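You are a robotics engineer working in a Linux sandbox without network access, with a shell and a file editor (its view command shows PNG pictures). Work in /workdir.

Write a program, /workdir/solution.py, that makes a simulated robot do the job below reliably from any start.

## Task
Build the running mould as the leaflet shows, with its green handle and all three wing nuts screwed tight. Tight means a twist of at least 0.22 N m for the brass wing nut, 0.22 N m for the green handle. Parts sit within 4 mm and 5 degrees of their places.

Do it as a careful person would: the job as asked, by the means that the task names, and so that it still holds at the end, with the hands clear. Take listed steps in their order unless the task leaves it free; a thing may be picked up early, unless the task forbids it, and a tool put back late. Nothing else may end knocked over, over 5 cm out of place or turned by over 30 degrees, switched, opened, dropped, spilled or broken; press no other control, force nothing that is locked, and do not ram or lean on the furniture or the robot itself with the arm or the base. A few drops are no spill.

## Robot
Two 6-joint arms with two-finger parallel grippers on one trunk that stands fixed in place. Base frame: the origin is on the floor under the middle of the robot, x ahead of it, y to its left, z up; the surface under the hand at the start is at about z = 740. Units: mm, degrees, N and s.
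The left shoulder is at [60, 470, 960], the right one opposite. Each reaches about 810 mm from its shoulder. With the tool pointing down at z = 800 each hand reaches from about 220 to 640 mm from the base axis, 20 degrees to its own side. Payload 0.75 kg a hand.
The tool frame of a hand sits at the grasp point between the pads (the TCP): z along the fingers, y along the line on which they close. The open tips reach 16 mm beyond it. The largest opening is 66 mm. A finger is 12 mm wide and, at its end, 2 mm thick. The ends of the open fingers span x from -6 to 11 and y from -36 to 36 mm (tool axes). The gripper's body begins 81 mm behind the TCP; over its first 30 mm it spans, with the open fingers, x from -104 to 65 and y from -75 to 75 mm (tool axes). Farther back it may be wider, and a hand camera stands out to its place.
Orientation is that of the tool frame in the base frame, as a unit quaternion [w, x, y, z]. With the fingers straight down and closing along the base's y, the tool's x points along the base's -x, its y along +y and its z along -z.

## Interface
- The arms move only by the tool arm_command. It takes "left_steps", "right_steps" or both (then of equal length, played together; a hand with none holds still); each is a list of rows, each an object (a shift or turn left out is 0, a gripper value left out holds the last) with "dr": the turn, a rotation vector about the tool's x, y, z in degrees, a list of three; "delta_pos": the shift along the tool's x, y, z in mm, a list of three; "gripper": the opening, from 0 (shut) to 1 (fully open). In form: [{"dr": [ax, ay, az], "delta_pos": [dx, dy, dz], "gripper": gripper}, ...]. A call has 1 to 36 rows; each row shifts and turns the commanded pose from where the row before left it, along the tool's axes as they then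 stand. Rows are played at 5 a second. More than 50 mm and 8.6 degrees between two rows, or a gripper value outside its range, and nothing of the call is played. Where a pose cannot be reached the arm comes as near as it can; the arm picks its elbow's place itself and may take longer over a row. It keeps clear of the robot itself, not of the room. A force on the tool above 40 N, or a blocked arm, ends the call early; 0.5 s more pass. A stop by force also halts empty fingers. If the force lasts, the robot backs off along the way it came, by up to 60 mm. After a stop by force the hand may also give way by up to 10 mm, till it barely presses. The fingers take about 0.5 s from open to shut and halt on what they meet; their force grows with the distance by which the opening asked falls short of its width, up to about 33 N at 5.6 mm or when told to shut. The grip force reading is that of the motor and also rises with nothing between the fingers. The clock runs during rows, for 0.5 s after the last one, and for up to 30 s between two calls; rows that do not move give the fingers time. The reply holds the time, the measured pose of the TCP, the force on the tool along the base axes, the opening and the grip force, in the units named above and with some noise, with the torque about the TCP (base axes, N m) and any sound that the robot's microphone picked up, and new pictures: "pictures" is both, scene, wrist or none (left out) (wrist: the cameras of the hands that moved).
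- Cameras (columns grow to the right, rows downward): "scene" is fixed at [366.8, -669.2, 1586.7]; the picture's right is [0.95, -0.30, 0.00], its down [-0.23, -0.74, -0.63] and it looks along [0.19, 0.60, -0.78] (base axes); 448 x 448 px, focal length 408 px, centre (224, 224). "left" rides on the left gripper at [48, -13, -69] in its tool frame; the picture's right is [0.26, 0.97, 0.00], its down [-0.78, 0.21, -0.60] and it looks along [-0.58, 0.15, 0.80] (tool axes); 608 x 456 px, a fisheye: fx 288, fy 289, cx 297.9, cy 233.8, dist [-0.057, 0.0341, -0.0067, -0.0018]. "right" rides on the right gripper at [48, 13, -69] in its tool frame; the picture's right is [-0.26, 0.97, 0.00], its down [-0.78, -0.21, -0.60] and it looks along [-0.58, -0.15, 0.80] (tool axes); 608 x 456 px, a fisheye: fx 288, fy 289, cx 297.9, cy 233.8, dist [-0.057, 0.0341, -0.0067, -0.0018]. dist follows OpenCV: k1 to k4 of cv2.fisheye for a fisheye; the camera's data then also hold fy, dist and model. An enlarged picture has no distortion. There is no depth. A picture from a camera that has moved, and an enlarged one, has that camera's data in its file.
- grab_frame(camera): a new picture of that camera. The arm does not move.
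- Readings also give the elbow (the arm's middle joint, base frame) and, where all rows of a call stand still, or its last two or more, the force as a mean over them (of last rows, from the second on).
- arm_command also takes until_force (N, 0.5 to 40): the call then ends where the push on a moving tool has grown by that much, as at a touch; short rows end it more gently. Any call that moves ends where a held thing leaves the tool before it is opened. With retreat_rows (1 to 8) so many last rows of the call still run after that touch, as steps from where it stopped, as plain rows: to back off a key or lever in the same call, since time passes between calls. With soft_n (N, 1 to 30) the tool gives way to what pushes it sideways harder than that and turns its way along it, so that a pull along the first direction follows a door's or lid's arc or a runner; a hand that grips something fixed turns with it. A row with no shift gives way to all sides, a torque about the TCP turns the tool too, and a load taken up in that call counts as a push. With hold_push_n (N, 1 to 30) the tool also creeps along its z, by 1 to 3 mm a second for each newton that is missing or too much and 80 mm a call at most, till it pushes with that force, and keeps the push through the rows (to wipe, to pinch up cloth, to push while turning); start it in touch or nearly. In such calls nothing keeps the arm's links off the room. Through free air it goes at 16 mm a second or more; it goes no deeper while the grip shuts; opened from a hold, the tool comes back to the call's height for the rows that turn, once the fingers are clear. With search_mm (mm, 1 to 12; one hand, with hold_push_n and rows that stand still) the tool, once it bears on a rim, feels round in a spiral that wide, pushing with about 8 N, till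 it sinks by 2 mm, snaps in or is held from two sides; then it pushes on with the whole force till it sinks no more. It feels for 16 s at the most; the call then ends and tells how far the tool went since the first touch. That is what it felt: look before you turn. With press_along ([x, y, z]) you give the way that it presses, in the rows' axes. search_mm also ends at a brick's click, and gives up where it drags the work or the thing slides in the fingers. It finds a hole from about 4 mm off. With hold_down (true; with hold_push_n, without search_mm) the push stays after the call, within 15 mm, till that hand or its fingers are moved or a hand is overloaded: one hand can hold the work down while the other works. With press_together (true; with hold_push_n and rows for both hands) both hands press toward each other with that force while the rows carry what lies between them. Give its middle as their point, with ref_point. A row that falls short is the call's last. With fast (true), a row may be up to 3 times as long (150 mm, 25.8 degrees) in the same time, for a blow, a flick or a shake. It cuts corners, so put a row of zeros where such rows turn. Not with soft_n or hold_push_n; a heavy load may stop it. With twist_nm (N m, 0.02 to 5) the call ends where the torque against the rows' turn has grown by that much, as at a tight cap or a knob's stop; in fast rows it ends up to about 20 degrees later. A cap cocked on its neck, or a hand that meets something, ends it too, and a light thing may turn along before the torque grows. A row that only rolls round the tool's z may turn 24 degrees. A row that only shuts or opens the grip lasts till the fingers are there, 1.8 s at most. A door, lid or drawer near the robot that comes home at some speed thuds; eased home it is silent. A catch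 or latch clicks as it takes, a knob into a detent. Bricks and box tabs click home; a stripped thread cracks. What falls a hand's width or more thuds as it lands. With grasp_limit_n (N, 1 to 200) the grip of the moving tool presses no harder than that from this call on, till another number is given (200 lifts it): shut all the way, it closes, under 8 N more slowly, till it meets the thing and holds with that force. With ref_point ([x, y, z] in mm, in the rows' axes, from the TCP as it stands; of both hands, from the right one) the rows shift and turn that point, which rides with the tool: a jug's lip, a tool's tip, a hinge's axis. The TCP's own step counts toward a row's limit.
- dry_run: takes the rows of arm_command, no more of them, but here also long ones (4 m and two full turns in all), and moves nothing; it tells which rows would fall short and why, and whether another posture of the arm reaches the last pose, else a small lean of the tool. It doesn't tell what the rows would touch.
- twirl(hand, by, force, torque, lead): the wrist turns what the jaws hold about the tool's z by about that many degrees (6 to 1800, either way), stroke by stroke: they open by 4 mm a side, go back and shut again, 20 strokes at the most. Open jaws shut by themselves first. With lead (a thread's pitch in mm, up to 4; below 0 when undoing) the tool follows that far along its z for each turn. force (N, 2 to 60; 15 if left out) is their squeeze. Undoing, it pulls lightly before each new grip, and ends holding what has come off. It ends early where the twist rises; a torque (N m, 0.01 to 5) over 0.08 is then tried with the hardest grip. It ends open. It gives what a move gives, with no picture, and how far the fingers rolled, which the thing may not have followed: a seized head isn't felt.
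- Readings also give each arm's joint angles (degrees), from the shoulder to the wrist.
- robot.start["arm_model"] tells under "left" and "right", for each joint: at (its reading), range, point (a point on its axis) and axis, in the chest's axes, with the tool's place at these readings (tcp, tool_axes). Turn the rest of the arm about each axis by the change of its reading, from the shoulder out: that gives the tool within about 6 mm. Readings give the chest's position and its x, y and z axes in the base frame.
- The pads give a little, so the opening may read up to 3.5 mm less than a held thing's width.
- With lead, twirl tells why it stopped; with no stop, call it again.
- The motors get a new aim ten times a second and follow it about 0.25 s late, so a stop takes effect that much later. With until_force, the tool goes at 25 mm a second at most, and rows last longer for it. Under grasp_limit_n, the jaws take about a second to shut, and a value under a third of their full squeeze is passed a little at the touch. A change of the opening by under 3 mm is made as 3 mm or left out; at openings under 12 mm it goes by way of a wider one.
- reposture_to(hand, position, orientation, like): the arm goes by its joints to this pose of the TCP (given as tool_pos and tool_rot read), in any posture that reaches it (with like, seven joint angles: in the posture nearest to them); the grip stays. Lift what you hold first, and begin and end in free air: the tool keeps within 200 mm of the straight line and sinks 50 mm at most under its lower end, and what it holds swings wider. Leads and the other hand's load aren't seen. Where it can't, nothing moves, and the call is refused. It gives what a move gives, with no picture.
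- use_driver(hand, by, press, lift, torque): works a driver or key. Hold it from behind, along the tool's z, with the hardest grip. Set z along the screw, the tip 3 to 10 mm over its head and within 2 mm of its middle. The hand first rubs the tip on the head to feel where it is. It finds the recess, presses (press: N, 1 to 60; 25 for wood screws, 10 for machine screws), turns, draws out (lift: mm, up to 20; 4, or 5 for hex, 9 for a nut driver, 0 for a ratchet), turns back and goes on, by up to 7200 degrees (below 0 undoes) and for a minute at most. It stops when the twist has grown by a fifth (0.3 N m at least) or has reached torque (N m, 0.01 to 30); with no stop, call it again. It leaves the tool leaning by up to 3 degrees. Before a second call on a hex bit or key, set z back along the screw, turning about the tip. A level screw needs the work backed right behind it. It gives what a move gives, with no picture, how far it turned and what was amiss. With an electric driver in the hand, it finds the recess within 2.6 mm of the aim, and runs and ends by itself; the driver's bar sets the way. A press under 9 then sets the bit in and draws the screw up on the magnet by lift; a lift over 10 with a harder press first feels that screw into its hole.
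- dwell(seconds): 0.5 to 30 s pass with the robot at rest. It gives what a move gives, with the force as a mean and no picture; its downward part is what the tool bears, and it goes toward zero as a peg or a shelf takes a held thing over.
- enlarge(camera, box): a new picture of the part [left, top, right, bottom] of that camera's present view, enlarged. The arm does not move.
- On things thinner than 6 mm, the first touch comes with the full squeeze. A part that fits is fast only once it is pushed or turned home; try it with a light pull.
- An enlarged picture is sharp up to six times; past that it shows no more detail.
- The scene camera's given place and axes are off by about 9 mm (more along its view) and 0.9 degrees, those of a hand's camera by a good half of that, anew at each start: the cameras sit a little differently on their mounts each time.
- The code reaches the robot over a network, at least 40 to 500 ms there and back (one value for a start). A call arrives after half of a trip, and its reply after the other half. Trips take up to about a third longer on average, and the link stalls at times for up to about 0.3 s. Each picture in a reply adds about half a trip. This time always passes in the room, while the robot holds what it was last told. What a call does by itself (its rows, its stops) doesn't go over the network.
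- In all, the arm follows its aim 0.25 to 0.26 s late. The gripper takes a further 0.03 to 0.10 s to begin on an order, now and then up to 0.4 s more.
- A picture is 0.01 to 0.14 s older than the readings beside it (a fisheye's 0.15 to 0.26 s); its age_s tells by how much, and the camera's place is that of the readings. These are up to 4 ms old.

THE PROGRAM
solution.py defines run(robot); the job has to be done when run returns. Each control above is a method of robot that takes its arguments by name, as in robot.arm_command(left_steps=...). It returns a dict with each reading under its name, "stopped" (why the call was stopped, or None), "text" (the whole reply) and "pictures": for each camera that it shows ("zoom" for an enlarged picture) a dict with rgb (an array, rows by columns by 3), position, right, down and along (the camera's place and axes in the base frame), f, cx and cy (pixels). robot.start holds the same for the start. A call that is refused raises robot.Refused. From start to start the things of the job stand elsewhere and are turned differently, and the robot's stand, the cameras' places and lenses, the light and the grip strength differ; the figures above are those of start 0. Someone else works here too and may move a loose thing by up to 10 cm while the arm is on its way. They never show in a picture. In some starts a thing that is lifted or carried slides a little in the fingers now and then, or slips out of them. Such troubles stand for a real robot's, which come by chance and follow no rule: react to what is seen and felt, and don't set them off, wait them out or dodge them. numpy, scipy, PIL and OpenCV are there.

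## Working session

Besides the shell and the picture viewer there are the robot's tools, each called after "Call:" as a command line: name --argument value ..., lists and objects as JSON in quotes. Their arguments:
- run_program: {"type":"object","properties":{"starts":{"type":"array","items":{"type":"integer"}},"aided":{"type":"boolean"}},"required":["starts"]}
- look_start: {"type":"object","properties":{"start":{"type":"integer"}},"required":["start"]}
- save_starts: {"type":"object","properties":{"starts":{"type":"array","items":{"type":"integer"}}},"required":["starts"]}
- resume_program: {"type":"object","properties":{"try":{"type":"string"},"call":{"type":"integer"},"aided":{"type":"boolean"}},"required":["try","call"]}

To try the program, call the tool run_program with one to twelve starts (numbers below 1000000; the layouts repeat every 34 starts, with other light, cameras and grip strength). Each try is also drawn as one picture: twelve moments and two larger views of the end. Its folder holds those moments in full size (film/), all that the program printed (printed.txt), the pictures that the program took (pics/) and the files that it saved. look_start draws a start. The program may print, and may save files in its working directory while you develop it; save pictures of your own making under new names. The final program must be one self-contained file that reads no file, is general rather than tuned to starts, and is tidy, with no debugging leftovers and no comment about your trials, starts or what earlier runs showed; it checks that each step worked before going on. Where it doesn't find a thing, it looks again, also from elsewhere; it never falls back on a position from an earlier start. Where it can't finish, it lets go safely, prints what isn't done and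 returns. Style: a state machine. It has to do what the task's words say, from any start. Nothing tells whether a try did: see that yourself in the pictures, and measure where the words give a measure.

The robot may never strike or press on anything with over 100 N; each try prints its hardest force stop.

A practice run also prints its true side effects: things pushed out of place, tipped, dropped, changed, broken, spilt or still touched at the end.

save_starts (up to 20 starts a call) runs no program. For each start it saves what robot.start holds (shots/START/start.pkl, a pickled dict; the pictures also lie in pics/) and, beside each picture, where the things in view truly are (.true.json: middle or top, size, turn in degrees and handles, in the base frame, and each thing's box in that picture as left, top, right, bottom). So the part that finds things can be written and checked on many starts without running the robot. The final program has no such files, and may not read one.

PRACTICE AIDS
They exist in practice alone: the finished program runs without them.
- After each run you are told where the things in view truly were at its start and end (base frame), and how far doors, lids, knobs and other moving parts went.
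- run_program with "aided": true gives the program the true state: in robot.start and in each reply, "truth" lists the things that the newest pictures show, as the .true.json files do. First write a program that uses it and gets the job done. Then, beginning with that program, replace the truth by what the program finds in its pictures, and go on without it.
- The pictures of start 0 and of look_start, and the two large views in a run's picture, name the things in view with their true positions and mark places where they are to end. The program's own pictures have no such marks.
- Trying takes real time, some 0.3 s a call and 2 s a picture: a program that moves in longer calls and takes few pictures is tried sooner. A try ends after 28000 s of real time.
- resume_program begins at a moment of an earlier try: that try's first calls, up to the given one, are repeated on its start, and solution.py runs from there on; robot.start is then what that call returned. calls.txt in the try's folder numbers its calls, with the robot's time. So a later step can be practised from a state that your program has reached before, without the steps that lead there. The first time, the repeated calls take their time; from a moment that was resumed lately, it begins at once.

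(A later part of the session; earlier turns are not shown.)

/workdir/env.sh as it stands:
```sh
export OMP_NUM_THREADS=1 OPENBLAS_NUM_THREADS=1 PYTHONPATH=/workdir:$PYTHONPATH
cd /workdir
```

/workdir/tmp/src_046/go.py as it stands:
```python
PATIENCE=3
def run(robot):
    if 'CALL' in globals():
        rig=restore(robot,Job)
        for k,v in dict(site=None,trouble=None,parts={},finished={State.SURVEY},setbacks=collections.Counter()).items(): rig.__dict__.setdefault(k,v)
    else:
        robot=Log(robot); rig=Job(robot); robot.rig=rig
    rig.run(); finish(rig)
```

```bash
. /workdir/env.sh; cd /workdir; sed -n 330,524p src/p7*.py; cat src/p6*.py
```

```text
def touches(spots, tilts, random):
    """Tool poses, leaning at random between these tilts, in which shut fingertips touch one of the spots from above."""
    corners = hand_shape(0).corners
    while True:
        T = pose(rz(random.uniform(0, 360)) @ ry(180 - random.uniform(*tilts)) @ rz(random.uniform(0, 360))) @ pose(None, [-PAD_X, 0, -TIP])
        yield shifted(T, spots[random.integers(len(spots))] - apply(T, corners[corners[:, 2] == TIP])[:, 2].min() * Z)


FACES = dict(slipper=[(Z, [60, 0, 17.6]), (Z, [-60, 0, 17.6])], stock=[(-X, [-9, 55, 50]), (X, [9, 55, 50])],
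             brace=[(-Z, [0, 0, 0]), (Z, [0, 0, 11.6]), (Y, [0, 12, 6])], template=[(X, [11.5, 83, 50]), (-X, [9.5, 83, 42])])
WOODEN = ('slipper', 'stock', 'brace')
Slide = collections.namedtuple('Slide', 'arm T by pressing')


def slide_shifts(rig, body):
    """The shifts along the bench that take a part to where a hand can take it; the best first."""
    others, shifts, shares = rig.others(body), [], np.linspace(0, 1, 7)[1:]
    apart = np.array([separation(body, other) for other in others])
    for by in np.vstack([circle(length, 16) for length in (50, 80, 120, 160)]):
        way = [body.at(shifted(body.T, share * by)) for share in shares]
        clear = all((np.array([separation(twin, other) for other in others]) > np.minimum(apart + 0.2 * share * norm(by) - 1, 18)).all()
                    for twin, share in zip(way, shares))
        if clear and rig.bench.distance(apply(way[-1].T, body.shape.corners) + Z).max() < -10:
            barred = ramp(min((separation(way[-1], ghost) for ghost in rig.reserved), default=FAR), FAR, 20)
            shifts.append((picking_cost(rig, way[-1], others) + 2 * barred + norm(by) / 150, by))
    return [by for cost, by in sorted(shifts, key=lambda shift: shift[0]) if np.isfinite(cost)]


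def slide_poses(rig, body, by, pressing):
    """Tool poses in which shut fingertips press on a part's upper face, or stand ready to push it through its middle."""
    if pressing:
        faces = [apply(body.T, spot) for normal, spot in FACES.get(body.name, []) if body.T[2, :3] @ normal > 0.8]
        spots, probe, gaps = np.array(faces).reshape(-1, 3), 8 * Z, (3, FAR)
    else:
        line = apply(body.T, probes(body.name)[0]).mean(0) - np.outer(np.arange(-20, body.shape.radius + 40, 1.5), unit(by))
        spots, probe, gaps = np.vstack([np.insert(line[:, :2], 2, BENCH + z, 1) for z in (3.5, 6, 10)]), 0, (4, 9)
        spots = spots[np.abs(body.shape.distance(apply(inv(body.T), spots)) - 14) < 11]
    for T in itertools.islice(touches(spots, (0, 60), rig.random), min(600 * len(spots), 1500)):
        hand = Body('', hand_shape(0), shifted(T, probe))
        apart = separation(hand, body)
        ahead = (separation(hand.at(shifted(T, 3 * unit(by) + rise * Z)), body) for rise in (0, 3))
        wrist = apply(T, hand.shape.corners[hand.shape.corners[:, 2] < 0])[:, 2].min() - BENCH
        if wrist > 10 and gaps[0] < apart < gaps[1] and (pressing or next(ahead) < apart - 1.6 and next(ahead) < apart + 0.3):
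            yield T


def best_slide(rig, body):
    """How fingertips slide a part to where a hand can take it. Wood mostly follows them if they press on it; the rest is better pushed."""
    shifts, others = slide_shifts(rig, body)[:12], rig.others(body)
    first = body.name in WOODEN and rig.failures[body] % 2 == 0
    for pressing, by in itertools.product((first, not first), shifts):
        tools = np.array(list(slide_poses(rig, body, by, pressing))).reshape(-1, 4, 4)
        options = [(cost, arm, T) for arm in rig.arms
                   for cost, T in zip(sum(strain(arm, shifted(tools, share * by), fine=True) for share in (0, 0.5, 1)), tools)]
        for cost, arm, T in sorted((option for option in options if np.isfinite(option[0])), key=lambda option: option[0])[:80]:
            if all(tightness(arm, shifted(T, share * by), 0, others, part=None if pressing or share else body) < 0.8 for share in (0, 0.3, 0.6, 1)):
                return Slide(arm, T, by, pressing)
    return None


# ---------------------------------------------------------------- where the parts belong

State = enum.Enum('State', 'SURVEY PREPARE SLIPPER STOCK TEMPLATE HANDLE LOW_BRACE HIGH_BRACE LOW_NUT HIGH_NUT STOCK_NUT '
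                           'CHECK RECOVER GIVE_UP DONE')
Place = collections.namedtuple('Place', 'part stud seats')
Stud = collections.namedtuple('Stud', 'part top')
STUDS = dict(centre=Stud('slipper', [*CENTRE_STUD, 78.9]), low=Stud('slipper', [*LOW_STUD, 90.8]),
             high=Stud('slipper', [*HIGH_STUD, 102.8]), stock=Stud('stock', [*(STOCK_STUD - CENTRE_STUD), 102.7]))


def seats(spot, z, yaws=(0,)):
    return np.array([pose(rz(yaw), [*spot, z]) for yaw in yaws])


def brace_seats(post, stud, z):
    return seats((post + stud)[:2] / 2, z, azimuth(stud - post) + np.array([0, 180]))


ANY_WAY = range(0, 360, 30)
PLACES = {
    State.SLIPPER: Place('slipper', None, seats((0, 0), 0)),
    State.STOCK: Place('stock', 'centre', seats(CENTRE_STUD, 0)),
    State.TEMPLATE: Place('template', 'centre', seats(CENTRE_STUD, 0)),
    State.HANDLE: Place('handle', 'centre', seats(CENTRE_STUD, 72, ANY_WAY)),
    State.LOW_BRACE: Place('brace', 'low', brace_seats(LOW_STUD, STOCK_STUD, 71.8)),
    State.HIGH_BRACE: Place('brace', 'high', brace_seats(HIGH_STUD, STOCK_STUD, 83.8)),
    State.LOW_NUT: Place('nut', 'low', seats(LOW_STUD, 83.6, ANY_WAY)),
    State.HIGH_NUT: Place('nut', 'high', seats(HIGH_STUD, 95.6, ANY_WAY)),
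    State.STOCK_NUT: Place('nut', 'stock', seats(STOCK_STUD, 95.6, ANY_WAY))}
SCREWS = ('handle', 'nut')
ELBOW_ROOM = 24.0


def ghosts(site, before=None):
    """The mould as it will stand on a site before this step, or in the end."""
    return [Body(place.part, SHAPES[place.part], site @ place.seats[0])
            for state, place in PLACES.items() if before is None or state.value < before.value]


@functools.cache
def props(state):
    """Tool poses, in the slipper's frame, in which shut fingertips hold the mould down while a hand turns this screw."""
    mould = ghosts(np.eye(4), State(state.value + 1))
    turning = Shape().lathe(0, 0, [(45, 0), (65, 75)]).lathe(0, 0, [(100, 85), (100, 400)]).done(20)
    mould.append(Body('', turning, shifted(mould[-1].T, 3 * Z * (state is State.HANDLE))))
    if state is State.HANDLE:
        spots = [[x, y, top] for x, top in ((-118.5, 71.8), (118.5, 83.8)) for y in (-11, 11)]
    else:
        spots = [[x, y, 17.6] for x in (-64, 64) for y in (-10, 10)] + [[0, -35, 70], [0, 75, 72]]
        spots += [apply(body.T, [x, 0, 11.6]) for body in mould if body.name == 'brace' for x in (-50, 0, 50)]

    def clear(T):
        hands = [Body('', hand_shape(0), backed(shifted(T, rise * Z), back, True)) for rise, back in ((6, 0), (12, 25), (12, RISE))]
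        return all(separation(hand, body) > 5 and apply(hand.T, hand.shape.corners)[:, 2].min() > 15 for hand in hands for body in mould)

    return np.array(list(itertools.islice(filter(clear, touches(spots, (15, 58), np.random.default_rng(0))), 300)))


def upright_strain(arm, places):
    """The strain of standing straight above these places with the wrist's roll in mid range."""
    outward = unit((places - arm.shoulder) * [1, 1, 0])
    tools = np.zeros((len(places), 4, 4))
    tools[:, :3], tools[:, 3, 3] = np.stack([-outward, np.cross(Z, outward), 0 * outward - Z, places], 2), 1
    return strain(arm, tools, fine=True)


def screwing_strain(rig, sites, state, held):
    """How awkward it is on each site for one arm to turn a screw, and for the other to hold the mould if it is to be held."""
    screws, costs = spread(sites, PLACES[state].seats[:1, :3, 3] + (37 if state is State.HANDLE else 22) * Z)[:, 0], []
    for arm in rig.arms:
        costs.append(2 * upright_strain(arm, screws))
        able = np.isfinite(costs[-1])
        if held and able.any():
            costs[-1][able] += np.min([strain(rig.other(arm), sites[able] @ T, True) for T in props(state)[:150]], 0)
    return np.minimum(*costs)


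def mould_shift(rig, body, screws):
    """The shift of the mould along the bench that best lays a part open and leaves these screws within reach; None if none helps."""
    mould = [rig.slipper] + [part for part in rig.bodies if part.base]
    others, shifts = rig.others(*mould), np.vstack([circle(length, 16) for length in (35, 60, 85, 110)])
    poses = np.array([shifted(rig.slipper.T, by) for by in shifts])
    costs = norm(shifts) / 100 + screwing_strain(rig, poses, State.HANDLE, False) / 2
    costs += sum(screwing_strain(rig, poses, state, True) for state in screws)

    def moved(by):
        return [part.at(shifted(part.T, by)) for part in mould]

    def apart(by):
        return np.array([min(separation(part, other) for part in moved(by)) for other in others])

    def picking(by):
        return sum((2 if other is body else 1) * min(picking_cost(rig, other, moved(by) + rig.others(other, *mould)), DEAD_END)
                   for other in others if other.name in GRASPS)

    if picking_cost(rig, body, rig.others(body)) < AWKWARD:
        return None
    best, needed = (costs.min() + picking(0), None), np.minimum(apart(0) - 1, 10)
    for cost, by, T in sorted(zip(costs, shifts, poses), key=lambda option: option[0]):
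        feet = apply(T, [[-130, -25, 1], [-130, 25, 1], [130, -25, 1], [130, 25, 1], [0, 175, 1], [0, -46, 1]])
        if cost < best[0] and rig.bench.distance(feet).max() < -10 and all((apart(share * by) > needed).all() for share in (0.25, 0.5, 0.75, 1)):
            best = min(best, (cost + picking(by), by), key=lambda option: option[0])
    return best[1]


def sites(rig, slipper):
    """Unlike poses for the slipper at which the arms can build the mould, and their rough costs; the best first."""
    poses = np.vstack([[slipper.T], lying_about(slipper.shape, [rz(yaw) for yaw in range(0, 360, 10)], 20)])
    cost = np.r_[0, 2 + norm(poses[1:, :2, 3] - slipper.T[:2, 3]) / 700]
    base = np.mgrid[-130:131:20, -25:26:50, :1].reshape(3, -1).T
    outline = np.vstack([base, np.mgrid[-9:10:18, -46:176:17, :1].reshape(3, -1).T])
    rim, fixtures = (f(spread(poses, outline)).min(1) for f in free_room(rig.bench, [b for b in rig.bodies if b.name not in GRASPS]))
    cost = cost + np.where((rim > 10) & (fixtures > 35), 2 * ramp(rim, 35, 10) ** 2 + 3 * ramp(fixtures, 110, 35) ** 2, np.inf)
    poses, cost = poses[np.isfinite(cost)], cost[np.isfinite(cost)]
    for body in rig.others(slipper):
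        if body.name in GRASPS:
            apart = free_room(rig.bench, [body])[1](spread(poses, base if body.name == 'stock' else outline)).min(1)
            cost = cost + np.where(apart < ELBOW_ROOM + GRID, 5 if body.name == 'template' else 3, 1.5 * ramp(apart, 90, ELBOW_ROOM) ** 2)
    screws = [state for state, place in PLACES.items() if place.part in SCREWS]
    bound = cost + sum(screwing_strain(rig, poses, state, False) for state in screws)
    best = np.argsort(bound)[:min(3000, np.isfinite(bound).sum())]
    poses, cost = poses[best], cost[best] + sum(screwing_strain(rig, poses[best], state, True) for state in screws)
    for name in ('stock', 'template', 'brace'):
        for place, body in zip([place for place in PLACES.values() if place.part == name], rig.named(name)):
            handed = name == 'template' and body.T[2, 2] < 0.8
            cost = cost + np.min([strain(arm, poses @ place.seats[0] @ grasp.T, fine=True) + dislike(rig, body, grasp)
                                  + (2 + 2 * handed) * ((arm.side * body.T[1, 3] > 0) != handed)
                                  for arm in rig.arms for grasp in GRASPS[name] if grasp.final], 0)
    best = []
    for index in np.argsort(cost)[:np.isfinite(cost).sum()]:
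        if len(best) < 12 and all((np.array(gap(poses[index], poses[other])) > (45, 25)).any() for other in best):
            best.append(index)
    return poses[best], cost[best]


# ---------------------------------------------------------------- finding things

WORK_AREA = np.array([[170.0, -680.0], [830.0, 680.0]])
LEAFLET_AREA = np.array([[600.0, -450.0], [1000.0, 450.0]])
ON_BENCH = slack([10, 10, 0.08], [0.15, 0.15, 15])
SLACKS = dict(template=slack([10, 10, 6], [8, 8, 15]), nut=slack([10, 10, 1], [4, 4, 15]), handle=slack([10, 10, 1], [4, 4, 15]))
LIES = dict(
    slipper=[(np.eye(3), 0)], rest=[(np.eye(3), 0)], leaflet=[(np.eye(3), 0)],
    stock=[(np.eye(3), 0), (ry(90), 0), (ry(-90), 0)],
    brace=[(np.eye(3), 0), (rx(90), 0)],
    nut=[(rx(90) @ rz(roll), -0.7) for roll in (0, -17, 17)] + [(rx(119), -0.3), (np.eye(3), 0)],
    handle=[(rx(77), 0), (np.eye(3), 0), (rx(180), 0)],
    template=[(ry(roll), 0) for roll in (-69, 90, 180, -25, 0, 25, 55, 125, -45, -90, -125)]
    + [(rx(pitch), 0) for pitch in (-13, -7, 7, 13)] + [(np.eye(3), 12), (ry(-75), 8), (ry(-59), 0)])
FALLEN = dict(slipper=[(rx(94.5), 0), (rx(-94.5), 0)])


def ramp(value, low, high):
    return np.clip((value - low) / (high - low), 0, 1)


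def colours(view):
    """For each kind of thing, how much each pixel looks like it; the bench's colour is the measure."""
    if 'colours' not in view.cache:
        light = np.log(cv2.GaussianBlur(view.rgb.astype(np.float32), (0, 0), 0.7) + 6)
        bench = bench_pixels(view)[1]
        red, green, blue = np.moveaxis(light - (np.median(light[bench], 0) if bench.sum() > 2000 else np.log([66, 108, 115])), 2, 0)
        warm, yellow = (red - green).astype(np.float32), (green - blue).astype(np.float32)
        brace = ramp(warm - yellow, 0.6, 0.76)
        stock = ramp(yellow - warm, -0.48, -0.38) * ramp(yellow, 0.18, 0.28) * ramp(warm, 0.45, 0.6) * ramp(green, -0.7, -0.4)
        wood = ramp(warm, 0.55, 0.65) * ramp(yellow, 0.08, 0.16) * (1 - brace) * (1 - 0.7 * stock)
        nut = ramp(yellow - 0.5 * warm, 0.02, 0.2) * ramp(warm, 0.25, 0.45)
        found = dict(
            brace=brace, stock=stock, slipper=wood, rest=wood, nut=nut,
            handle=ramp(yellow, 0.15, 0.27) * ramp(warm, 0.5, 0.35),
            template=np.maximum(ramp(warm, 0.3, 0.48), ramp(warm - green, 0.4, 0.6)) * ramp(yellow, 0.17, 0.1)
            * ramp(warm, 0.72, 0.6) * ramp(green, -0.9, -0.6),
            leaflet=ramp(warm, 0.35, 0.5) * ramp(green, 0, 0.3),
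            bench=ramp(warm, 0.45, 0.25) * ramp(yellow, 0.2, 0.1) * ramp(warm - green, 0.6, 0.4))
        view.cache['colours'] = {name: (255 * image).astype(np.uint8) for name, image in found.items()}
    return view.cache['colours']


def open_pixels(view, bodies):
    """Where a picture shows the room with neither the robot nor these bodies in the way."""
    pixels = np.moveaxis(np.mgrid[2:view.size[1]:4, 2:view.size[0]:4][::-1], 0, 2) - 0.5
    ends = view.centre + 900 * view.rays(pixels).reshape(-1, 3)
    free = view.sees(ends, bodies).reshape(pixels.shape[:2]).astype(np.uint8)
    return cv2.resize(cv2.erode(free, disc(3)), tuple(view.size), interpolation=cv2.INTER_NEAREST)


def bench_outline(views):
    """The corners of the bench top, as far as the views show it."""
    shown = sum(bench_map(view)[1] for view in views) > 1.5
    shown = cv2.morphologyEx(shown.astype(np.uint8), cv2.MORPH_OPEN, disc(15))
    corners = cv2.convexHull(np.argwhere(shown).astype(np.int32))[:, 0] * MAP_STEP + MAP_CORNER
    return Shape().solid(np.vstack([np.insert(corners, 2, z, 1) for z in (0, 2000)])).done(500)


def colour_volume(views, name, corner, cells, step, known):
    """For each cell of a grid: the share of the views that show the thing's colour there, not the bench."""
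    flat = (np.moveaxis(np.indices(cells[:2] + (1,)), 0, 3)[:, :, 0] * step + corner).astype(np.float32)
    shown, against = np.zeros((2,) + cells, np.float32)
    for view in views:
        evidence = np.dstack([colours(view)[name], colours(view)['bench']]) * open_pixels(view, known)[..., None]
        for level in range(cells[2]):
            points = flat[::2, ::2] + level * step * Z
            coarse = np.dstack([view.project(points), ramp(norm(points - view.centre), 800, 300) / 255]).astype(np.float32)
            fine = cv2.warpAffine(coarse, np.eye(2, 3) * 2, cells[1::-1], borderMode=cv2.BORDER_REPLICATE)
            seen = cv2.remap(evidence, fine[..., :2].copy(), None, cv2.INTER_LINEAR)
            shown[..., level] += fine[..., 2] * seen[..., 0]
            against[..., level] += fine[..., 2] * seen[..., 1]
    return shown / (shown + 2 * against + 0.1 + 0.03 * len(views))


@functools.cache
def probes(name):
    """Points within a thing's shape, and points just outside it."""
    shape = SHAPES[name]
    rim = np.clip(shape.radius / 6, 4, 12)
    points = shape.centre + np.random.default_rng(0).uniform(-1, 1, (40000, 3)) * (shape.half + 2 * rim)
    if name == 'leaflet':
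        points = points[(points[:, 2] > 0) & (points[:, 2] < 20) & (points[:, 1] < -50)]
    distance = shape.distance(points)
    return points[distance < 0][:120], points[(distance > 0.6 * rim) & (distance < 1.4 * rim)][:120]


def resting(shape, R, place, lift=0.0):
    """The pose of a shape that is turned by R and lies on the bench with its middle over a place."""
    p = np.append(place[:2], 0) - R @ shape.centre
    return pose(R, [p[0], p[1], BENCH + lift - (shape.corners @ R[2]).min()])


def rolled(body):
    """The poses into which a nut on its side may have rolled or tipped."""
    if body.name != 'nut' or body.T[2, 2] > 0.7:
        return []
    return [resting(body.shape, rz(azimuth(body.T[:3, 2]) + 90) @ R, body.centre, lift) for R, lift in LIES['nut'][:-1]]


def guesses(views, name, lies, region, bench, known, most):
    """The poses on the bench, in one of these lies, that best match where the thing's colour is seen."""
    shape, (inner, outer) = SHAPES[name], probes(name)
    step = 3.0 if shape.radius < 40 else 4.0
    tall = max(apply(resting(shape, R, Z, lift), inner)[:, 2].max() - BENCH for R, lift in lies)
    corner = np.append(region[0] - shape.radius - 20, BENCH + 1.5)
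    cells = tuple(np.ceil(np.append(region[1] + shape.radius + 20 - corner[:2], tall + 14) / step).astype(int) + 1)
    volume = colour_volume(views, name, corner, cells, step, known)
    span = int(min(shape.radius / 2, 100 if name == 'leaflet' else 30) / step)
    near = cv2.dilate(cv2.blur(volume.max(2), (3, 3)), disc(2 * span + 1))
    places = np.argwhere(near[::2, ::2] > 0.25) * 2
    spots = np.insert(places * step + corner[:2], 2, BENCH, 1)
    places = places[((spots[:, :2] >= region[0]) & (spots[:, :2] <= region[1])).all(1)
                    & (bench.distance(spots) < {'rest': -35, 'slipper': -25, 'leaflet': 100}.get(name, 0))]
    strides, volume, found = np.array([cells[1] * cells[2], cells[2], 1]), volume.ravel(), []
    patches = places // (8 if name == 'template' else 2) @ [1000, 1]
    for (R, lift), yaw in itertools.product(lies, range(0, 360, 24 if shape.radius < 40 else 5)):
        T, score = resting(shape, rz(yaw) @ R, np.zeros(2), lift), 0
        for points, weight in ((inner, 1), (outer, -0.6)):
            offsets = np.rint((apply(T, points) - [0, 0, corner[2]]) / step).astype(int)
            offsets = offsets[(offsets[:, 2] >= 0) & (offsets[:, 2] < cells[2])] @ strides
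            score = score + weight * volume.take(places[:, :1] * strides[0] + places[:, 1:] * strides[1] + offsets, mode='clip').mean(1)
        order = np.argsort(-score)
        for index in order[np.sort(np.unique(patches[order], return_index=True)[1])[:12]]:
            found.append((score[index], shifted(T, np.append(places[index] * step + corner[:2], 0))))
    chosen = []
    for score, T in sorted(found, key=lambda f: -f[0]):
        if len(chosen) == most or score < 0.12:
            break
        apart = np.array([norm(apply(T, inner[:12]) - apply(other, inner[:12])).mean() for other in chosen])
        if (apart > 2.5 * step).all() and (apart < 1.5 * shape.radius).sum() < 10:
            chosen.append(T)
    return chosen


def nearest_views(views, body, known, most):
    """The views that show most of a body, and largest."""
    points = apply(body.T, probes(body.name)[0][:30])
    worth = [view.sees(points, known).mean() / norm(view.centre - body.centre) for view in views]
    return [views[i] for i in np.argsort(worth)[::-1][:most] if worth[i] > 0]


def colour_share(views, body, known):
    """Of what the views show where the body is taken to be: the share that has its colour."""
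    points, shares = apply(body.T, probes(body.name)[0]), []
    for view in views:
        column, row = np.rint(view.project(points[view.sees(points, known)])).astype(int).T
        shares.append((colours(view)[body.name][row, column] + 255.0 - colours(view)['bench'][row, column]) / 510)
    return float(np.concatenate(shares + [[0]]).mean())


def refine(views, body, known, reaches=(8, 4, 2), loose=None):
    """Fits the body to the views; returns how well they agree with it, from 0 to 1."""
    edges, count = fit(views, {body: SLACKS.get(body.name, ON_BENCH) if loose is None else loose}, known, reaches)[body]
    return edges * count / (count + 3) * colour_share(views, body, known)


def find(views, name, bench, known, count=1, fallen=False):
    """Up to count things of this name, apart from the known ones; the best first."""
    scored, lies, region = [], LIES[name] + fallen * FALLEN.get(name, []), LEAFLET_AREA if name == 'leaflet' else WORK_AREA
    for T in guesses(views, name, lies, region, bench, known, 30 if name == 'template' else 8 + 6 * count):
        body = Body(name, SHAPES[name], T)
        scored.append((refine(nearest_views(views, body, known, 4), body, known, (12, 8, 4, 2)), body))
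    found = []
    for score, body in sorted(scored, key=lambda s: -s[0]):
        sure = sum(other.score > 0.6 for other in found) >= count
        if len(found) < count + 2 and not sure and score > 0.2 and not any(overlap(body, other) for other in found + known):
            body = polish(views, body, known)
            found += [] if any(overlap(body, other) for other in found + known) else [body]
    return sorted((body for body in found if body.score > 0.38), key=lambda body: -body.score)[:count]


def find_tumbled(views, name, bench, known):
    """A part that has fallen against or onto something, in whatever pose: guesses at random are bettered step by step."""
    shape, (inner, outer), random = SHAPES[name], probes(name), np.random.default_rng(0)
    step, corner = 3.0, np.append(WORK_AREA[0], BENCH + 1.5)
    cells = tuple((np.append(WORK_AREA[1] - WORK_AREA[0], 130) / step).astype(int))
    volume = colour_volume(views, name, corner, cells, step, known)
    spots = np.argwhere(volume > max(0.7 * ndimage.uniform_filter(volume, 3).max(), 0.25)) * step + corner
    spots = spots[bench.distance(spots) < 0]
    if not len(spots):
        return []

    def match(poses):
        index = np.moveaxis(spread(poses, np.vstack([inner, outer])) - corner, 2, 0) / step
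        values = ndimage.map_coordinates(volume, index, order=1)
        return values[:, :len(inner)].mean(1) - 0.6 * values[:, len(inner):].mean(1)

    turns = Rotation.random(3000, rng=random).as_matrix()
    poses = np.array([pose(R, spot - R @ shape.centre) for R, spot in zip(turns, random.choice(spots, len(turns)))])
    poses = poses[np.argsort(-match(poses))[:60]]
    for size in np.repeat(np.geomspace(0.3, 0.03, 12), 6):
        moved = np.array([shifted(turned(T, rmat(random.normal(0, 60 * size, 3)), apply(T, shape.centre)),
                                  random.normal(0, shape.radius * size / 2, 3)) for T in poses])
        poses = np.where((match(moved) > match(poses))[:, None, None], moved, poses)
    twins = [Body(name, shape, T) for T in poses[np.argsort(-match(poses))[:20]]]
    views, spot = nearest_views(views, twins[0], known, 6), twins[0].centre
    twins += [twins[0].at(pose(R, spot - R @ shape.centre)) for R in turns[:130 * (shape.radius < 40)]]
    for reaches, most in (((8, 5, 3), 25), ((5, 3, 2), 6), ((3, 2, 2), 1)):
        for twin in twins:
            twin.score = refine(views, twin, known, reaches, slack(5, 20))
        twins = sorted(twins, key=lambda twin: -twin.score * coverage(views, twin, known) ** 2)[:most]
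    twins = [polish(views, twin, known) for twin in twins] if shape.radius > 40 else twins
    return [twin for twin in twins if twin.score > 0.38 and lowest(twin) > -3 and not any(overlap(twin, other) for other in known)]


def coverage(views, body, known):
    """Of what the views show in a body's colour round it: the share that the body accounts for."""
    hits = []
    for view in views:
        key = body.name, *known
        if key not in view.cache:
            view.cache[key] = view.rays(np.argwhere(colours(view)[body.name] * open_pixels(view, known) > 128)[::3, ::-1].astype(float))
        towards, back = body.centre - view.centre, inv(body.T)
        rays = view.cache[key][norm(np.cross(view.cache[key], towards)) < 1.5 * body.shape.radius]
        if len(rays):
            hits.append(body.shape.hides(apply(back, view.centre), apply(back, view.centre + 2 * norm(towards) * rays), 1).mean())
    return float(np.mean(hits or [0]))


def overlap(body, other):
    return (other.shape.distance(apply(inv(other.T) @ body.T, probes(body.name)[0])) < 0).mean() > 0.25


def polish(views, body, known, rounds=3):
    """The best fit among a body's pose and the poses that are easily mistaken for it."""
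    views = nearest_views(views, body, known, 6)
    if body.shape.radius < 40:
        pivot = apply(body.T, 31 * Z) if body.name == 'handle' else body.centre
        twins = [turned(body.T, rz(yaw), pivot) for yaw in range(0, 360, 45)] + rolled(body)
    else:
        twins = [body.T] + [body.T @ pose(None, way * 6 * np.eye(3)[body.shape.half.argmax()]) for way in (-1, 1)]
        if body.name in ('rest', 'leaflet'):
            twins += [body.T @ pose(None, way * np.eye(3)[body.shape.half[:2].argmin()]) for way in (-21, -14, -7, 7, 14, 21)]
        if body.name == 'leaflet':
            twins += [body.T @ pose(None, way * X) for way in (-45, -30, -15, 15, 30, 45)]
        if body.name == 'slipper':
            twins += [T @ pose(rz(180)) for T in twins]
        if body.name == 'template':
            twins += [turned(body.T, rmat(roll * body.T[:3, 1]), body.centre) for roll in (-10, 10)]
            twins += [body.T @ pose(rz(180), [0, y, 0]) for y in (137, 157, 177)]
    twins = [body.at(T) for T in twins]
    for twin in twins:
        twin.score = refine(views, twin, known, (5, 3, 2, 2))
    best = max(twins, key=lambda twin: twin.score)
    again = rounds > 1 and best.score < 0.6 and norm(best.centre - body.centre) > 4
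    return polish(views, best, known, rounds - 1) if again else best
```

```bash
. /workdir/env.sh; cd /workdir; cat dv.py | head -80; cat lib.py; cat tall.sh; cat src/dev1.py | head -120; cat ed.py
```

```text
import sys,pickle,glob,cv2,numpy as np
sys.path.insert(0,'/workdir/src')
np.set_printoptions(precision=2,suppress=True,linewidth=170)
def load(run,decode=True):
    out=[]
    with open(f'/workdir/runs/{run}/log.pkl','rb') as f:
        while True:
            try: n,name,kw,d=pickle.load(f)
            except EOFError: break
            if decode:
                for p in d.get('pictures',{}).values(): p['rgb']=cv2.imdecode(p['rgb'],1)
            d['_name']=name; d['_kw']=kw; d['_n']=n; out.append(d)
    return out
def save(path,ims,cols=3,scale=1.0,labels=None):
    ims=[cv2.resize(i,None,fx=scale,fy=scale,interpolation=cv2.INTER_AREA if scale<1 else cv2.INTER_CUBIC) for i in ims]
    ims=[i if i.ndim==3 else np.dstack([i]*3) for i in ims]
    h=max(i.shape[0] for i in ims); w=max(i.shape[1] for i in ims); rows=-(-len(ims)//cols)
    M=np.zeros((h*rows,w*min(cols,len(ims)),3),np.uint8)
    for k,i in enumerate(ims):
        y,x=k//cols*h,k%cols*w; M[y:y+i.shape[0],x:x+i.shape[1]]=i
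        if labels: cv2.putText(M,str(labels[k]),(x+3,y+14),0,0.45,(255,255,0),1)
    cv2.imwrite(path,M[...,::-1])
def bright(im,g=0.7): return (255*(im/255.)**g).astype(np.uint8)
from kin0 import *
def pin(p,P):
    c=(P-p['position'])@np.array([p['right'],p['down'],p['along']]).T
    return np.stack([p['f']*c[...,0]/c[...,2]+p['cx'],p['f']*c[...,1]/c[...,2]+p['cy']],-1)
def rect(p,T,o,a,b,ra,rb,s=5,proj=None,step=10):
    A,B=np.meshgrid(np.arange(ra[0],ra[1],1/s),np.arange(rb[1],rb[0],-1/s))
    P=np.array(o)+A[...,None]*np.array(a)+B[...,None]*np.array(b); P=P@T[:3,:3].T+T[:3,3]
    u=(proj or pin)(p,P).astype(np.float32)-0.5
    im=bright(cv2.remap(p['rgb'],u[...,0],u[...,1],cv2.INTER_CUBIC)); ov=im.copy()
    for x in range(int(np.ceil(ra[0]/step))*step,int(ra[1]),step):
        X=int((x-ra[0])*s); cv2.line(ov,(X,0),(X,9999),(255,255,255),1); cv2.putText(im,str(x),(X-8,10),0,0.35,(255,255,0))
    for y in range(int(np.ceil(rb[0]/step))*step,int(rb[1]),step):
        Y=int((rb[1]-y)*s); cv2.line(ov,(0,Y),(9999,Y),(255,255,255),1); cv2.putText(im,str(y),(0,Y+4),0,0.35,(255,255,0))
    return cv2.addWeighted(im,0.8,ov,0.2,0)
def pnp(p,obj,img):
    K=np.array([[p['f'],0,p['cx']],[0,p['f'],p['cy']],[0,0,1]])
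    ok,r,t=cv2.solvePnP(np.array(obj,float),np.array(img,float),K,None,flags=cv2.SOLVEPNP_SQPNP)
    return campose(p)@pose(cv2.Rodrigues(r)[0],t.ravel())
def back(p,u,z):
    d=np.array([p['right'],p['down'],p['along']]).T@[(u[0]-p['cx'])/p['f'],(u[1]-p['cy'])/p['f'],1]
    return p['position']+d*(z-p['position'][2])/d[2]
import sys,pickle,glob,json,time
sys.path.insert(0,'/workdir')
import dv
for f in sorted(glob.glob('/workdir/src/p[1-9]*.py')): exec(compile(open(f).read(),f,'exec'))
def draw(v,bodies,col=(255,255,0),k=2,hide=None):
    im=cv2.resize(dv.bright(v.rgb),None,fx=k,fy=k,interpolation=cv2.INTER_CUBIC)
    for b in bodies:
        i,sh,e=edge_points(v,b,hide or bodies,5/k)
        for u in (v.project(apply(b.T,e[:,0]+sh[:,None]*(e[:,1]-e[:,0])))+0.5)*k-0.5: cv2.circle(im,tuple((u*8).round().astype(int)),4,col,-1,cv2.LINE_AA,3)
    return im
def survey_of(run):
    L=dv.load(run); arms={h:Arm(h,L[0]) for h in('left','right')}; E,VT=pickle.load(open(f'/workdir/runs/{run}/cal.pkl','rb'))
    for a,e in zip(arms.values(),E): a.errors=e
    V=[]
    for d,(h,q,T) in zip([d for d in L if d['_name']=='grab_frame'],VT):
        a=arms[h]; v=View(d['pictures'][h],T,[a.hand(T@inv(a.eye()),66,False)]); v.arm,v.q,v.width=a,q,66; V.append(v)
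    return list(arms.values()),V,L
NAMES={'drying plaster roundel':'decor','cornice sample':'decor2','mould slipper':'slipper','mould stock':'stock','zinc template':'template','red brace':'brace','green handle':'handle','brass wing nut':'nut','template rest':'rest','leaflet':'leaflet'}
def truth_of(L):
    out=[]
    for d in L:
        for t in d.get('truth') or []:
            if not any(t['name']==o['name'] and norm(np.subtract(t['centre'],o['centre']))<8 for o in out): out.append(t)
    return out
RUNS=sorted(r.split('/')[-1] for r in glob.glob('/workdir/runs/009_*')+glob.glob('/workdir/runs/010_*')+glob.glob('/workdir/runs/017_*')+glob.glob('/workdir/runs/018_*'))
RUNS.sort(key=lambda r:int(r.split('start')[1]))
exec(open('/workdir/src/dev1.py').read())
def state_at(L,n):
    """the rig as it was before call n"""
    return thaw([d for d in L if d['_n']==n][0]['_before'],None)
def view_at(L,n):
    d=[d for d in L if d['_n']==n][0]; rig=thaw(d['_before'],None); h=d['_kw']['camera']; arm=[a for a in rig.arms if a.name==h][0]
    if 'left_tool_pos' in d: arm.read(d)
    if d['_name']=='grab_frame':
        p=d['pictures'][h]; q=arm.q; v=View(p,arm.camera(q),[arm.hand(arm.tool(q),whole=False),rig.other(arm).hand()])
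    else:
        p=d['pictures']['zoom']; q=arm.q; v=View(p,arm.camera(q)@inv(arm.chain(q)[2]@arm.mount)@picture_pose(p),[arm.hand(arm.tool(q),whole=False),rig.other(arm).hand()])
    v.arm,v.q,v.width=arm,q,arm.width
    return v,rig
def rig_of(run):
    import os
    f=f'/workdir/tmp/rig_{run}.pkl'
    if not os.path.exists(f):
        A,V,L=survey_of(run); rig=Builder.__new__(Builder); rig.robot=Log.__new__(Log); rig.arms=A; rig.random=np.random.default_rng(0)
        rig.bodies=[Body(n,SHAPES[n],T) for n,T in pickle.load(open(f'/workdir/tmp/det_{run}.pkl','rb'))]
        rig.bench=bench_outline(V); rig.reserved=[]
        for a in A: a.read(L[70]); a.told(a.aim_for(a.q)); a.adrift=True
        open(f,'wb').write(freeze(rig))
    rig=thaw(open(f,'rb').read(),Log.__new__(Log)); rig.failures=collections.Counter()
    return rig
. /workdir/env.sh
(timeout 1500 python tsim.py "n%2==0 and ${1:-True}" > tmp/s1 2>&1 & timeout 1500 python tsim.py "n%2==1 and ${1:-True}" > tmp/s2 2>&1; wait); cat tmp/s1 tmp/s2 | sort -n
import sys, inspect, pickle, time, io, base64, zlib
np.set_printoptions(precision=2,suppress=True,linewidth=170)
class _P(pickle.Pickler):
    def persistent_id(s,o):
        if isinstance(o,type) and globals().get(o.__name__) is o and o.__module__==Arm.__module__: return ('g',o.__name__)
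        if isinstance(o,Log): return ('robot',0)
        if isinstance(o,(View,Exception)): return ('view',0)
        if isinstance(o,np.ndarray) and o.ndim==3 and o.dtype==np.uint8: return ('img',o.shape)
        if isinstance(o,Shape):
            for k,v in SHAPES.items():
                if v is o: return ('shape',k)
class _U(pickle.Unpickler):
    def persistent_load(s,p): return Exception if p[1] in ('Lost','Stuck') else globals()[p[1]] if p[0]=='g' else s.robot if p[0]=='robot' else None if p[0]=='view' else np.broadcast_to(np.uint8(0),p[1]) if p[0]=='img' else SHAPES[p[1]]
def freeze(o):
    f=io.BytesIO(); _P(f).dump(o); return zlib.compress(f.getvalue())
def thaw(b,robot):
    u=_U(io.BytesIO(zlib.decompress(b))); u.robot=robot; return u.load()
class Log:
    def __init__(s,robot,n=0):
        s.r=robot; s.n=n; s.Refused=robot.Refused; s.start=robot.start; s.rig=None; s.add('start',{},robot.start,None)
    def add(s,name,kw,r,state):
        d={k:v for k,v in r.items() if k not in('pictures','text')}; d['_before']=state
        d['text']=r.get('text')
        d['pictures']={c:{k:(v if k!='rgb' else cv2.imencode('.png',v)[1]) for k,v in p.items()} for c,p in (r.get('pictures') or {}).items()}
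        with open('log.pkl','ab') as f: pickle.dump((s.n,name,kw,d),f)
        s.n+=1; s.last=r
    def __getattr__(s,name):
        def f(**kw):
            state=freeze(s.rig) if s.rig else None
            r=getattr(s.r,name)(**kw); s.add(name,kw,r,state)
            for a in s.rig.arms if s.rig else []:
                if a.name+'_steps' in kw or kw.get('hand')==a.name: a.was=(a.aim,a.sent,bool(r.get('stopped')))
            return r
        return f
def restore(robot,cls=None):
    robot=Log(robot,CALL); rig=thaw(base64.b64decode(STATE),robot); robot.rig=rig
    if cls: rig.__class__=cls
    for a in rig.arms:
        a.read(robot.start); a.push=getattr(a,'push',0.0); a.observed=getattr(a,'observed',False); a.illusion=getattr(a,'illusion',np.zeros(3)); rig.failures=getattr(rig,'failures',collections.Counter())
        if not hasattr(a,'sent'): a.told(a.aim); a.adrift=True
        elif a.adrift and hasattr(a,'was'): a.aim,a.sent,a.adrift=a.was
    return rig
def say(rig,*a):
    with open('trace.txt','a') as f: print(f'[{rig.robot.n-1}]',*a,file=f)
def finish(rig): rig.robot.dwell(seconds=0.5)
T0=time.time()
def trace(rig,*a):
    if a[0]=='==': a=a+(f'cpu {time.process_time():.0f} wall {time.time()-T0:.0f}',)
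    if 'last' in getattr(rig.robot,'__dict__',{}) and not (a[0] in('inspect','track') and any(sys._getframe(k).f_code.co_name=='feed' for k in (2,3,4) if k<len(inspect.stack(0)))): say(rig,*[f'{x:.2f}' if isinstance(x,float) else x for x in a])
def show(steps): return ' '.join(f"{s.arm.name[0]}{'SGDA'[s.kind]}({s.T[0,3]:.0f},{s.T[1,3]:.0f}|t{angle_between((s.T@s.grasp.T)[:3,2],-Z):.0f})" for s in steps)
def blame(e):
    import traceback
    tb=traceback.extract_tb(e.__traceback__)
    s=type(e).__name__+' '+'>'.join(f'{f.name}:{f.lineno}' for f in tb[1:])
    if not isinstance(e,Setback): print(s); raise e
    return s+' : '+str(e)
def sub(f,*pairs):
    f='/workdir/src/'+f if '/' not in f else f
    import glob; f=glob.glob(f+'*')[0] if not f.endswith('.py') else f
    s=open(f).read()
    for a,b in zip(pairs[::2],pairs[1::2]):
        assert s.count(a)==1,(f,a,s.count(a)); s=s.replace(a,b)
    open(f,'w').write(s)
def between(f,a,b,new):
    import glob; f=glob.glob('/workdir/src/'+f+'*')[0]
    s=open(f).read(); i=s.index(a); j=s.index(b,i) if b else len(s); open(f,'w').write(s[:i]+new+s[j:])
```

```bash
. /workdir/env.sh; cd /workdir; grep -n "class Body" -A48 src/p2*.py | head -80; grep -n "class Rig" -A40 src/p5*.py | head -70; grep -n "def posture\b" -A12 src/p5*.py; grep -n "def posture(" -A12 src/p5*.py; grep -n "nut" src/p2*.py; tail -32 runs/064_start72/trace.txt | cut -c1-200; cat src/go.py; cat fresh.sh
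```

```text
66:class Rig:
67-    """Both arms and the things on the bench: moves that keep clear of them, and pictures."""
68-
69-    def __init__(self, robot):
70-        self.robot = robot
71-        self.arms = [Arm(name, robot.start) for name in ('left', 'right')]
72-        self.bodies, self.reserved, self.bench = [], [], None
73-        self.failures = collections.Counter()
74-        self.random = np.random.default_rng(0)
75-
76-    def other(self, arm):
77-        return self.arms[arm is self.arms[0]]
78-
79-    def others(self, *bodies):
80-        return [body for body in self.bodies if body not in bodies]
81-
82-    def named(self, name):
83-        return [body for body in self.bodies if body.name == name]
84-
85-    def call(self, control, **arguments):
86-        try:
87-            reply = getattr(self.robot, control)(**arguments)
88-        except self.robot.Refused as refusal:
89-            raise Setback(f'{control} was refused: {refusal}') from refusal
90-        if 'left_tool_pos' in reply:
91-            for arm in self.arms:
92-                arm.read(reply)
93-                if arm.load:
94-                    arm.load.T = arm.tool() @ arm.hold
95-        return reply
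96-
97-    def dropped(self, arm):
98-        """The setback of a load that has gone; till it is found, it is taken to lie right below."""
99-        body, arm.load = arm.load, None
100-        body.T = shifted(body.T, -lowest(body) * Z)
101-        return Lost(body, 'has slipped out of the fingers')
102-
103-    def play(self, arm, aims, **options):
104-        """Sends the arm's aim through these joint angles, one row each. A stop makes both arms lose their aims."""
105-        aims = [aim for a, b in zip([arm.aim] + aims, aims) for aim in arm.bridge(a, b)]
106-        for first in range(0, len(aims), 36):
145:    def posture(self, arm, T):
146-        q = arm.postures(T)
147-        if np.isnan(q).any():
148-            raise Setback(f'the {arm.name} arm cannot reach {T[:3, 3].round()}')
149-        return q
150-
151-    def line(self, arm, T, speed=60.0):
152-        """Moves the tool straight to a pose at so many mm a second."""
153-        start = arm.tool()
154-        count = int(max(np.array(gap(start, T)) / [15, 6])) + 1
155-        path = [self.posture(arm, blend(start, T, share)) for share in np.linspace(0, 1, count + 1)[1:]]
156-        if np.abs(np.diff([arm.q] + path, axis=0)).max() > 60:
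157-            raise Setback(f'the {arm.name} wrist would have to flip')
145:    def posture(self, arm, T):
146-        q = arm.postures(T)
147-        if np.isnan(q).any():
148-            raise Setback(f'the {arm.name} arm cannot reach {T[:3, 3].round()}')
149-        return q
150-
151-    def line(self, arm, T, speed=60.0):
152-        """Moves the tool straight to a pose at so many mm a second."""
153-        start = arm.tool()
154-        count = int(max(np.array(gap(start, T)) / [15, 6])) + 1
155-        path = [self.posture(arm, blend(start, T, share)) for share in np.linspace(0, 1, count + 1)[1:]]
156-        if np.abs(np.diff([arm.q] + path, axis=0)).max() > 60:
157-            raise Setback(f'the {arm.name} wrist would have to flip')
147:def nut_shape():
184:              nut=nut_shape(), handle=handle_shape(), rest=rest_shape(), leaflet=leaflet_shape())
[1518] sight nut 0.76 height -7.08 yaw -68.02
[1522] twist 9.89 0.10 21.70
[1523] twist 19.56 0.03 21.70
[1524] twist 29.48 0.10 21.70
[1525] twist 39.08 0.27 22.60
[1526] twist 48.98 0.57 24.80
[1526] walked [3.84 2.13]
[1526] stroke -3.09 9.98 0.57 24.80
[1529] track 0.60 760 [-0.96 -0.81 -0.1  -2.68] stock yaw 0.27
[1529] wider 0.36 0.30 [ 0.45  3.29 -0.  ]
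[1529] sight nut 0.36 height -7.55 yaw -60.37
[1529] Lost screw_on:2771>tighten:2616>wrench:2607>sight:2460 : the nut is not on its stud
[1529] == RECOVER cpu 271 wall 3787
[1612] track 0.73 1848 [0.18 0.04 0.11 0.01] stock yaw 0.27
[1612] in place? 0.45 [ 0.97 -0.12  1.62]
[1612] doubt nut 0.49
[1612] == STOCK_NUT cpu 277 wall 3927
[1612] nut lS(330,208|t1) lG(330,208|t0)
[1617] confirm nut 0.77 [ 0.35  0.07 -0.04 -0.27  0.97 -4.15]
[1621] confirm nut 0.72 [-0.18 -0.08  0.2  -0.17 -0.    0.28]
[1628] inspect nut 0.61 [ 1.39 -2.12  3.3   7.51  4.21 -1.84] 39.10 [0. 0. 0.]
[1628] nut lG(330,208|t9)
[1629] Lost screw_on:2766>start_thread:2430>present:2401>put:2051>reach:1944>go:1013>follow:937>play:918 : the nut has slipped out of the fingers
[1629] == RECOVER cpu 280 wall 3966
[1710] doubt slipper 0.17 0.41 [-9.28 19.02 -0.07  0.05 -0.04 -0.18]
[1710] Lost recover:2850>try_place:2816>track:2228 : the slipper is not where it was
[1710] == RECOVER cpu 295 wall 4081
[1788] doubt slipper 0.17 0.44 [-9.58 18.71  0.02  0.06 -0.06 -0.14]
[1788] doubt slipper 0.17 0.44 [-9.58 18.71  0.02  0.06 -0.06 -0.14]
[1788] doubt nut 0.11 0.43 [ -25.54 -173.26   82.39  -19.12   25.72  -72.5 ]
[1788] Lost recover:2852 : the slipper is nowhere to be seen
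[1788] == GIVE_UP cpu 326 wall 4240
PATIENCE=4
def run(robot):
    if 'CALL' in globals():
        rig=restore(robot,Job)
        for k,v in dict(site=None,trouble=None,parts={},finished={State.SURVEY},setbacks=collections.Counter()).items(): rig.__dict__.setdefault(k,v)
    else:
        robot=Log(robot); rig=Job(robot); robot.rig=rig
    rig.run(); finish(rig)
cd /workdir; cat src/p[1-9]*.py src/dev1.py src/go.py > solution.py
```

```bash
. /workdir/env.sh; cd /workdir; grep -n "class Body" -A40 src/p*.py | cut -d- -f3- | head -60; sed -n 147,160p src/p2*.py; grep -n "" runs/064_start77/trace.txt | grep -n -i "lost\|setback\|==\|nut l\|nut r" | tail -42 | cut -c1-210
```

```text
src/p3_vision.py:3:class Body:
    """A shape at a pose; once it is mounted, it moves with its base."""

    def __init__(self, name, shape, T):
        self.name, self.shape, self.base, self.seat = name, shape, None, T

    @property
    def T(self):
        return self.seat if self.base is None else self.base.T @ self.seat

    @T.setter
    def T(self, T):
        self.seat = T if self.base is None else inv(self.base.T) @ T

    def mount(self, base):
        T, self.base = self.T, base
        self.T = T

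    @property
    def centre(self):
        return apply(self.T, self.shape.centre)

    def at(self, T):
        return Body(self.name, self.shape, T)


class View(Body):
    """A picture, the pose of its camera, and the parts of the robot that may be in its way."""

    def __init__(self, picture, T, blinds=()):
        super().__init__('camera', CAMERA, T)
        self.rgb, self.blinds = picture['rgb'], list(blinds)
        self.focal = np.array([picture['f'], picture.get('fy', picture['f'])])
        self.middle = np.array([picture['cx'], picture['cy']]) - 0.5
        self.lens = picture.get('dist')
        self.size = np.array(self.rgb.shape[1::-1])
        self.cache = {}

    @property
    def centre(self):
        return self.T[:3, 3]
def nut_shape():
    shape = Shape().lathe(0, 0, [(8, 0), (6.6, 9.1)])
    shape.ring(0, 0, 0, 8).ring(0, 0, 0, 4.4).ring(0, 0, 9.1, 6.6).ring(0, 0, 9.1, 4.4)
    wing = [(7.6, 1.2), (12.1, 2), (19.1, 9), (20.6, 15.1), (18.1, 19.2), (13, 18.7), (6.3, 9.3)]
    for side in (-1, 1):
        shape.prism(1, (-1.7, 1.7), [(side * x, z) for x, z in wing])
    return shape.done(4)


def handle_shape():
    knob = [(10.9, 16), (16.6, 23.4), (18, 26.7), (18, 38.6), (17, 41.4), (14, 44)]
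    return Shape().lathe(0, 0, [(11.7, 0), (11.7, 8), (10.9, 16)]).lathe(0, 0, knob).ring(0, 0, 8, 11.7).done()


4:4:[72] == PREPARE cpu 59 wall 398
12:12:[72] == SLIPPER cpu 138 wall 759
20:20:[95] nut rS(455,-114|t2) rA(413,-51|t36) lA(413,-51|t101) lD(420,440|t45)
24:24:[113] nut rA(413,-51|t36) lA(413,-51|t101) lD(420,440|t45)
29:29:[132] nut lD(380,440|t44)
32:32:[142] == STOCK cpu 167 wall 948
84:84:[228] == TEMPLATE cpu 171 wall 1053
144:144:[378] == HANDLE cpu 182 wall 1257
253:253:[605] == LOW_BRACE cpu 195 wall 1611
310:310:[737] == HIGH_BRACE cpu 204 wall 1783
354:354:[830] == LOW_NUT cpu 210 wall 1893
355:355:[830] nut lS(380,440|t2) lG(361,200|t0)
359:359:[846] nut lG(361,200|t1)
417:417:[973] == HIGH_NUT cpu 217 wall 2194
418:418:[973] nut rS(385,-181|t43) rD(380,-200|t45) rD(380,-200|t0) rG(392,-17|t0)
422:422:[988] nut rD(380,-200|t45) rD(380,-200|t0) rG(392,-17|t0)
425:425:[997] nut rS(380,-200|t2) rG(392,-17|t0)
429:429:[1014] nut rG(392,-17|t1)
492:492:[1163] == STOCK_NUT cpu 229 wall 2576
493:493:[1163] nut rS(601,-305|t44) rD(380,-160|t45) lD(380,-160|t35) lD(500,240|t35) lD(500,240|t0) lG(515,103|t0)
497:497:[1177] nut rD(380,-160|t45) lD(380,-160|t35) lD(500,240|t35) lD(500,240|t0) lG(515,103|t0)
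500:500:[1187] nut rS(380,-160|t2) rD(380,-160|t0) lD(380,-160|t35) lD(500,240|t35) lD(500,240|t0) lG(515,103|t0)
504:504:[1202] nut rD(380,-160|t0) lD(380,-160|t35) lD(500,240|t35) lD(500,240|t0) lG(515,103|t0)
507:507:[1213] nut rS(381,-159|t1) rD(380,-160|t0) lD(380,-160|t35) lD(500,240|t35) lD(500,240|t0) lG(515,103|t0)
511:511:[1227] nut rD(380,-160|t1) lD(380,-160|t35) lD(500,240|t35) lD(500,240|t0) lG(515,103|t0)
514:514:[1236] nut rS(381,-159|t1) rD(380,-160|t0) lD(380,-160|t35) lD(500,240|t35) lD(500,240|t0) lG(515,103|t0)
518:518:[1250] nut rD(380,-160|t0) lD(380,-160|t35) lD(500,240|t35) lD(500,240|t0) lG(515,103|t0)
521:521:[1259] nut rS(382,-160|t1) rD(380,-160|t0) lD(380,-160|t35) lD(500,240|t35) lD(500,240|t0) lG(515,103|t0)
525:525:[1275] nut rD(380,-160|t0) lD(380,-160|t35) lD(500,240|t35) lD(500,240|t0) lG(515,103|t0)
528:528:[1285] Setback screw_on:2766>start_thread:2430>present:2391>bring:2142 : the nut does not get to its place
529:529:[1285] == RECOVER cpu 244 wall 2741
530:530:[1354] == STOCK_NUT cpu 246 wall 2833
531:531:[1354] nut lS(381,-160|t35) lD(500,240|t35) lD(500,240|t0) lG(514,102|t0)
535:535:[1370] nut lD(500,240|t36) lD(500,240|t0) lG(514,102|t0)
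538:538:[1381] nut lS(500,240|t1) lG(514,102|t0)
542:542:[1394] nut lG(514,102|t0)
555:555:[1415] Setback screw_on:2766>start_thread:2435>winding:2412>posture:949 : the left arm cannot reach [514. 102. 860.]
556:556:[1415] == RECOVER cpu 252 wall 2914
559:559:[1498] == STOCK_NUT cpu 255 wall 3005
560:560:[1498] nut lS(540,241|t1) lG(514,103|t0)
564:564:[1513] nut lG(514,103|t0)
648:648:[1694] == CHECK cpu 267 wall 3471
```

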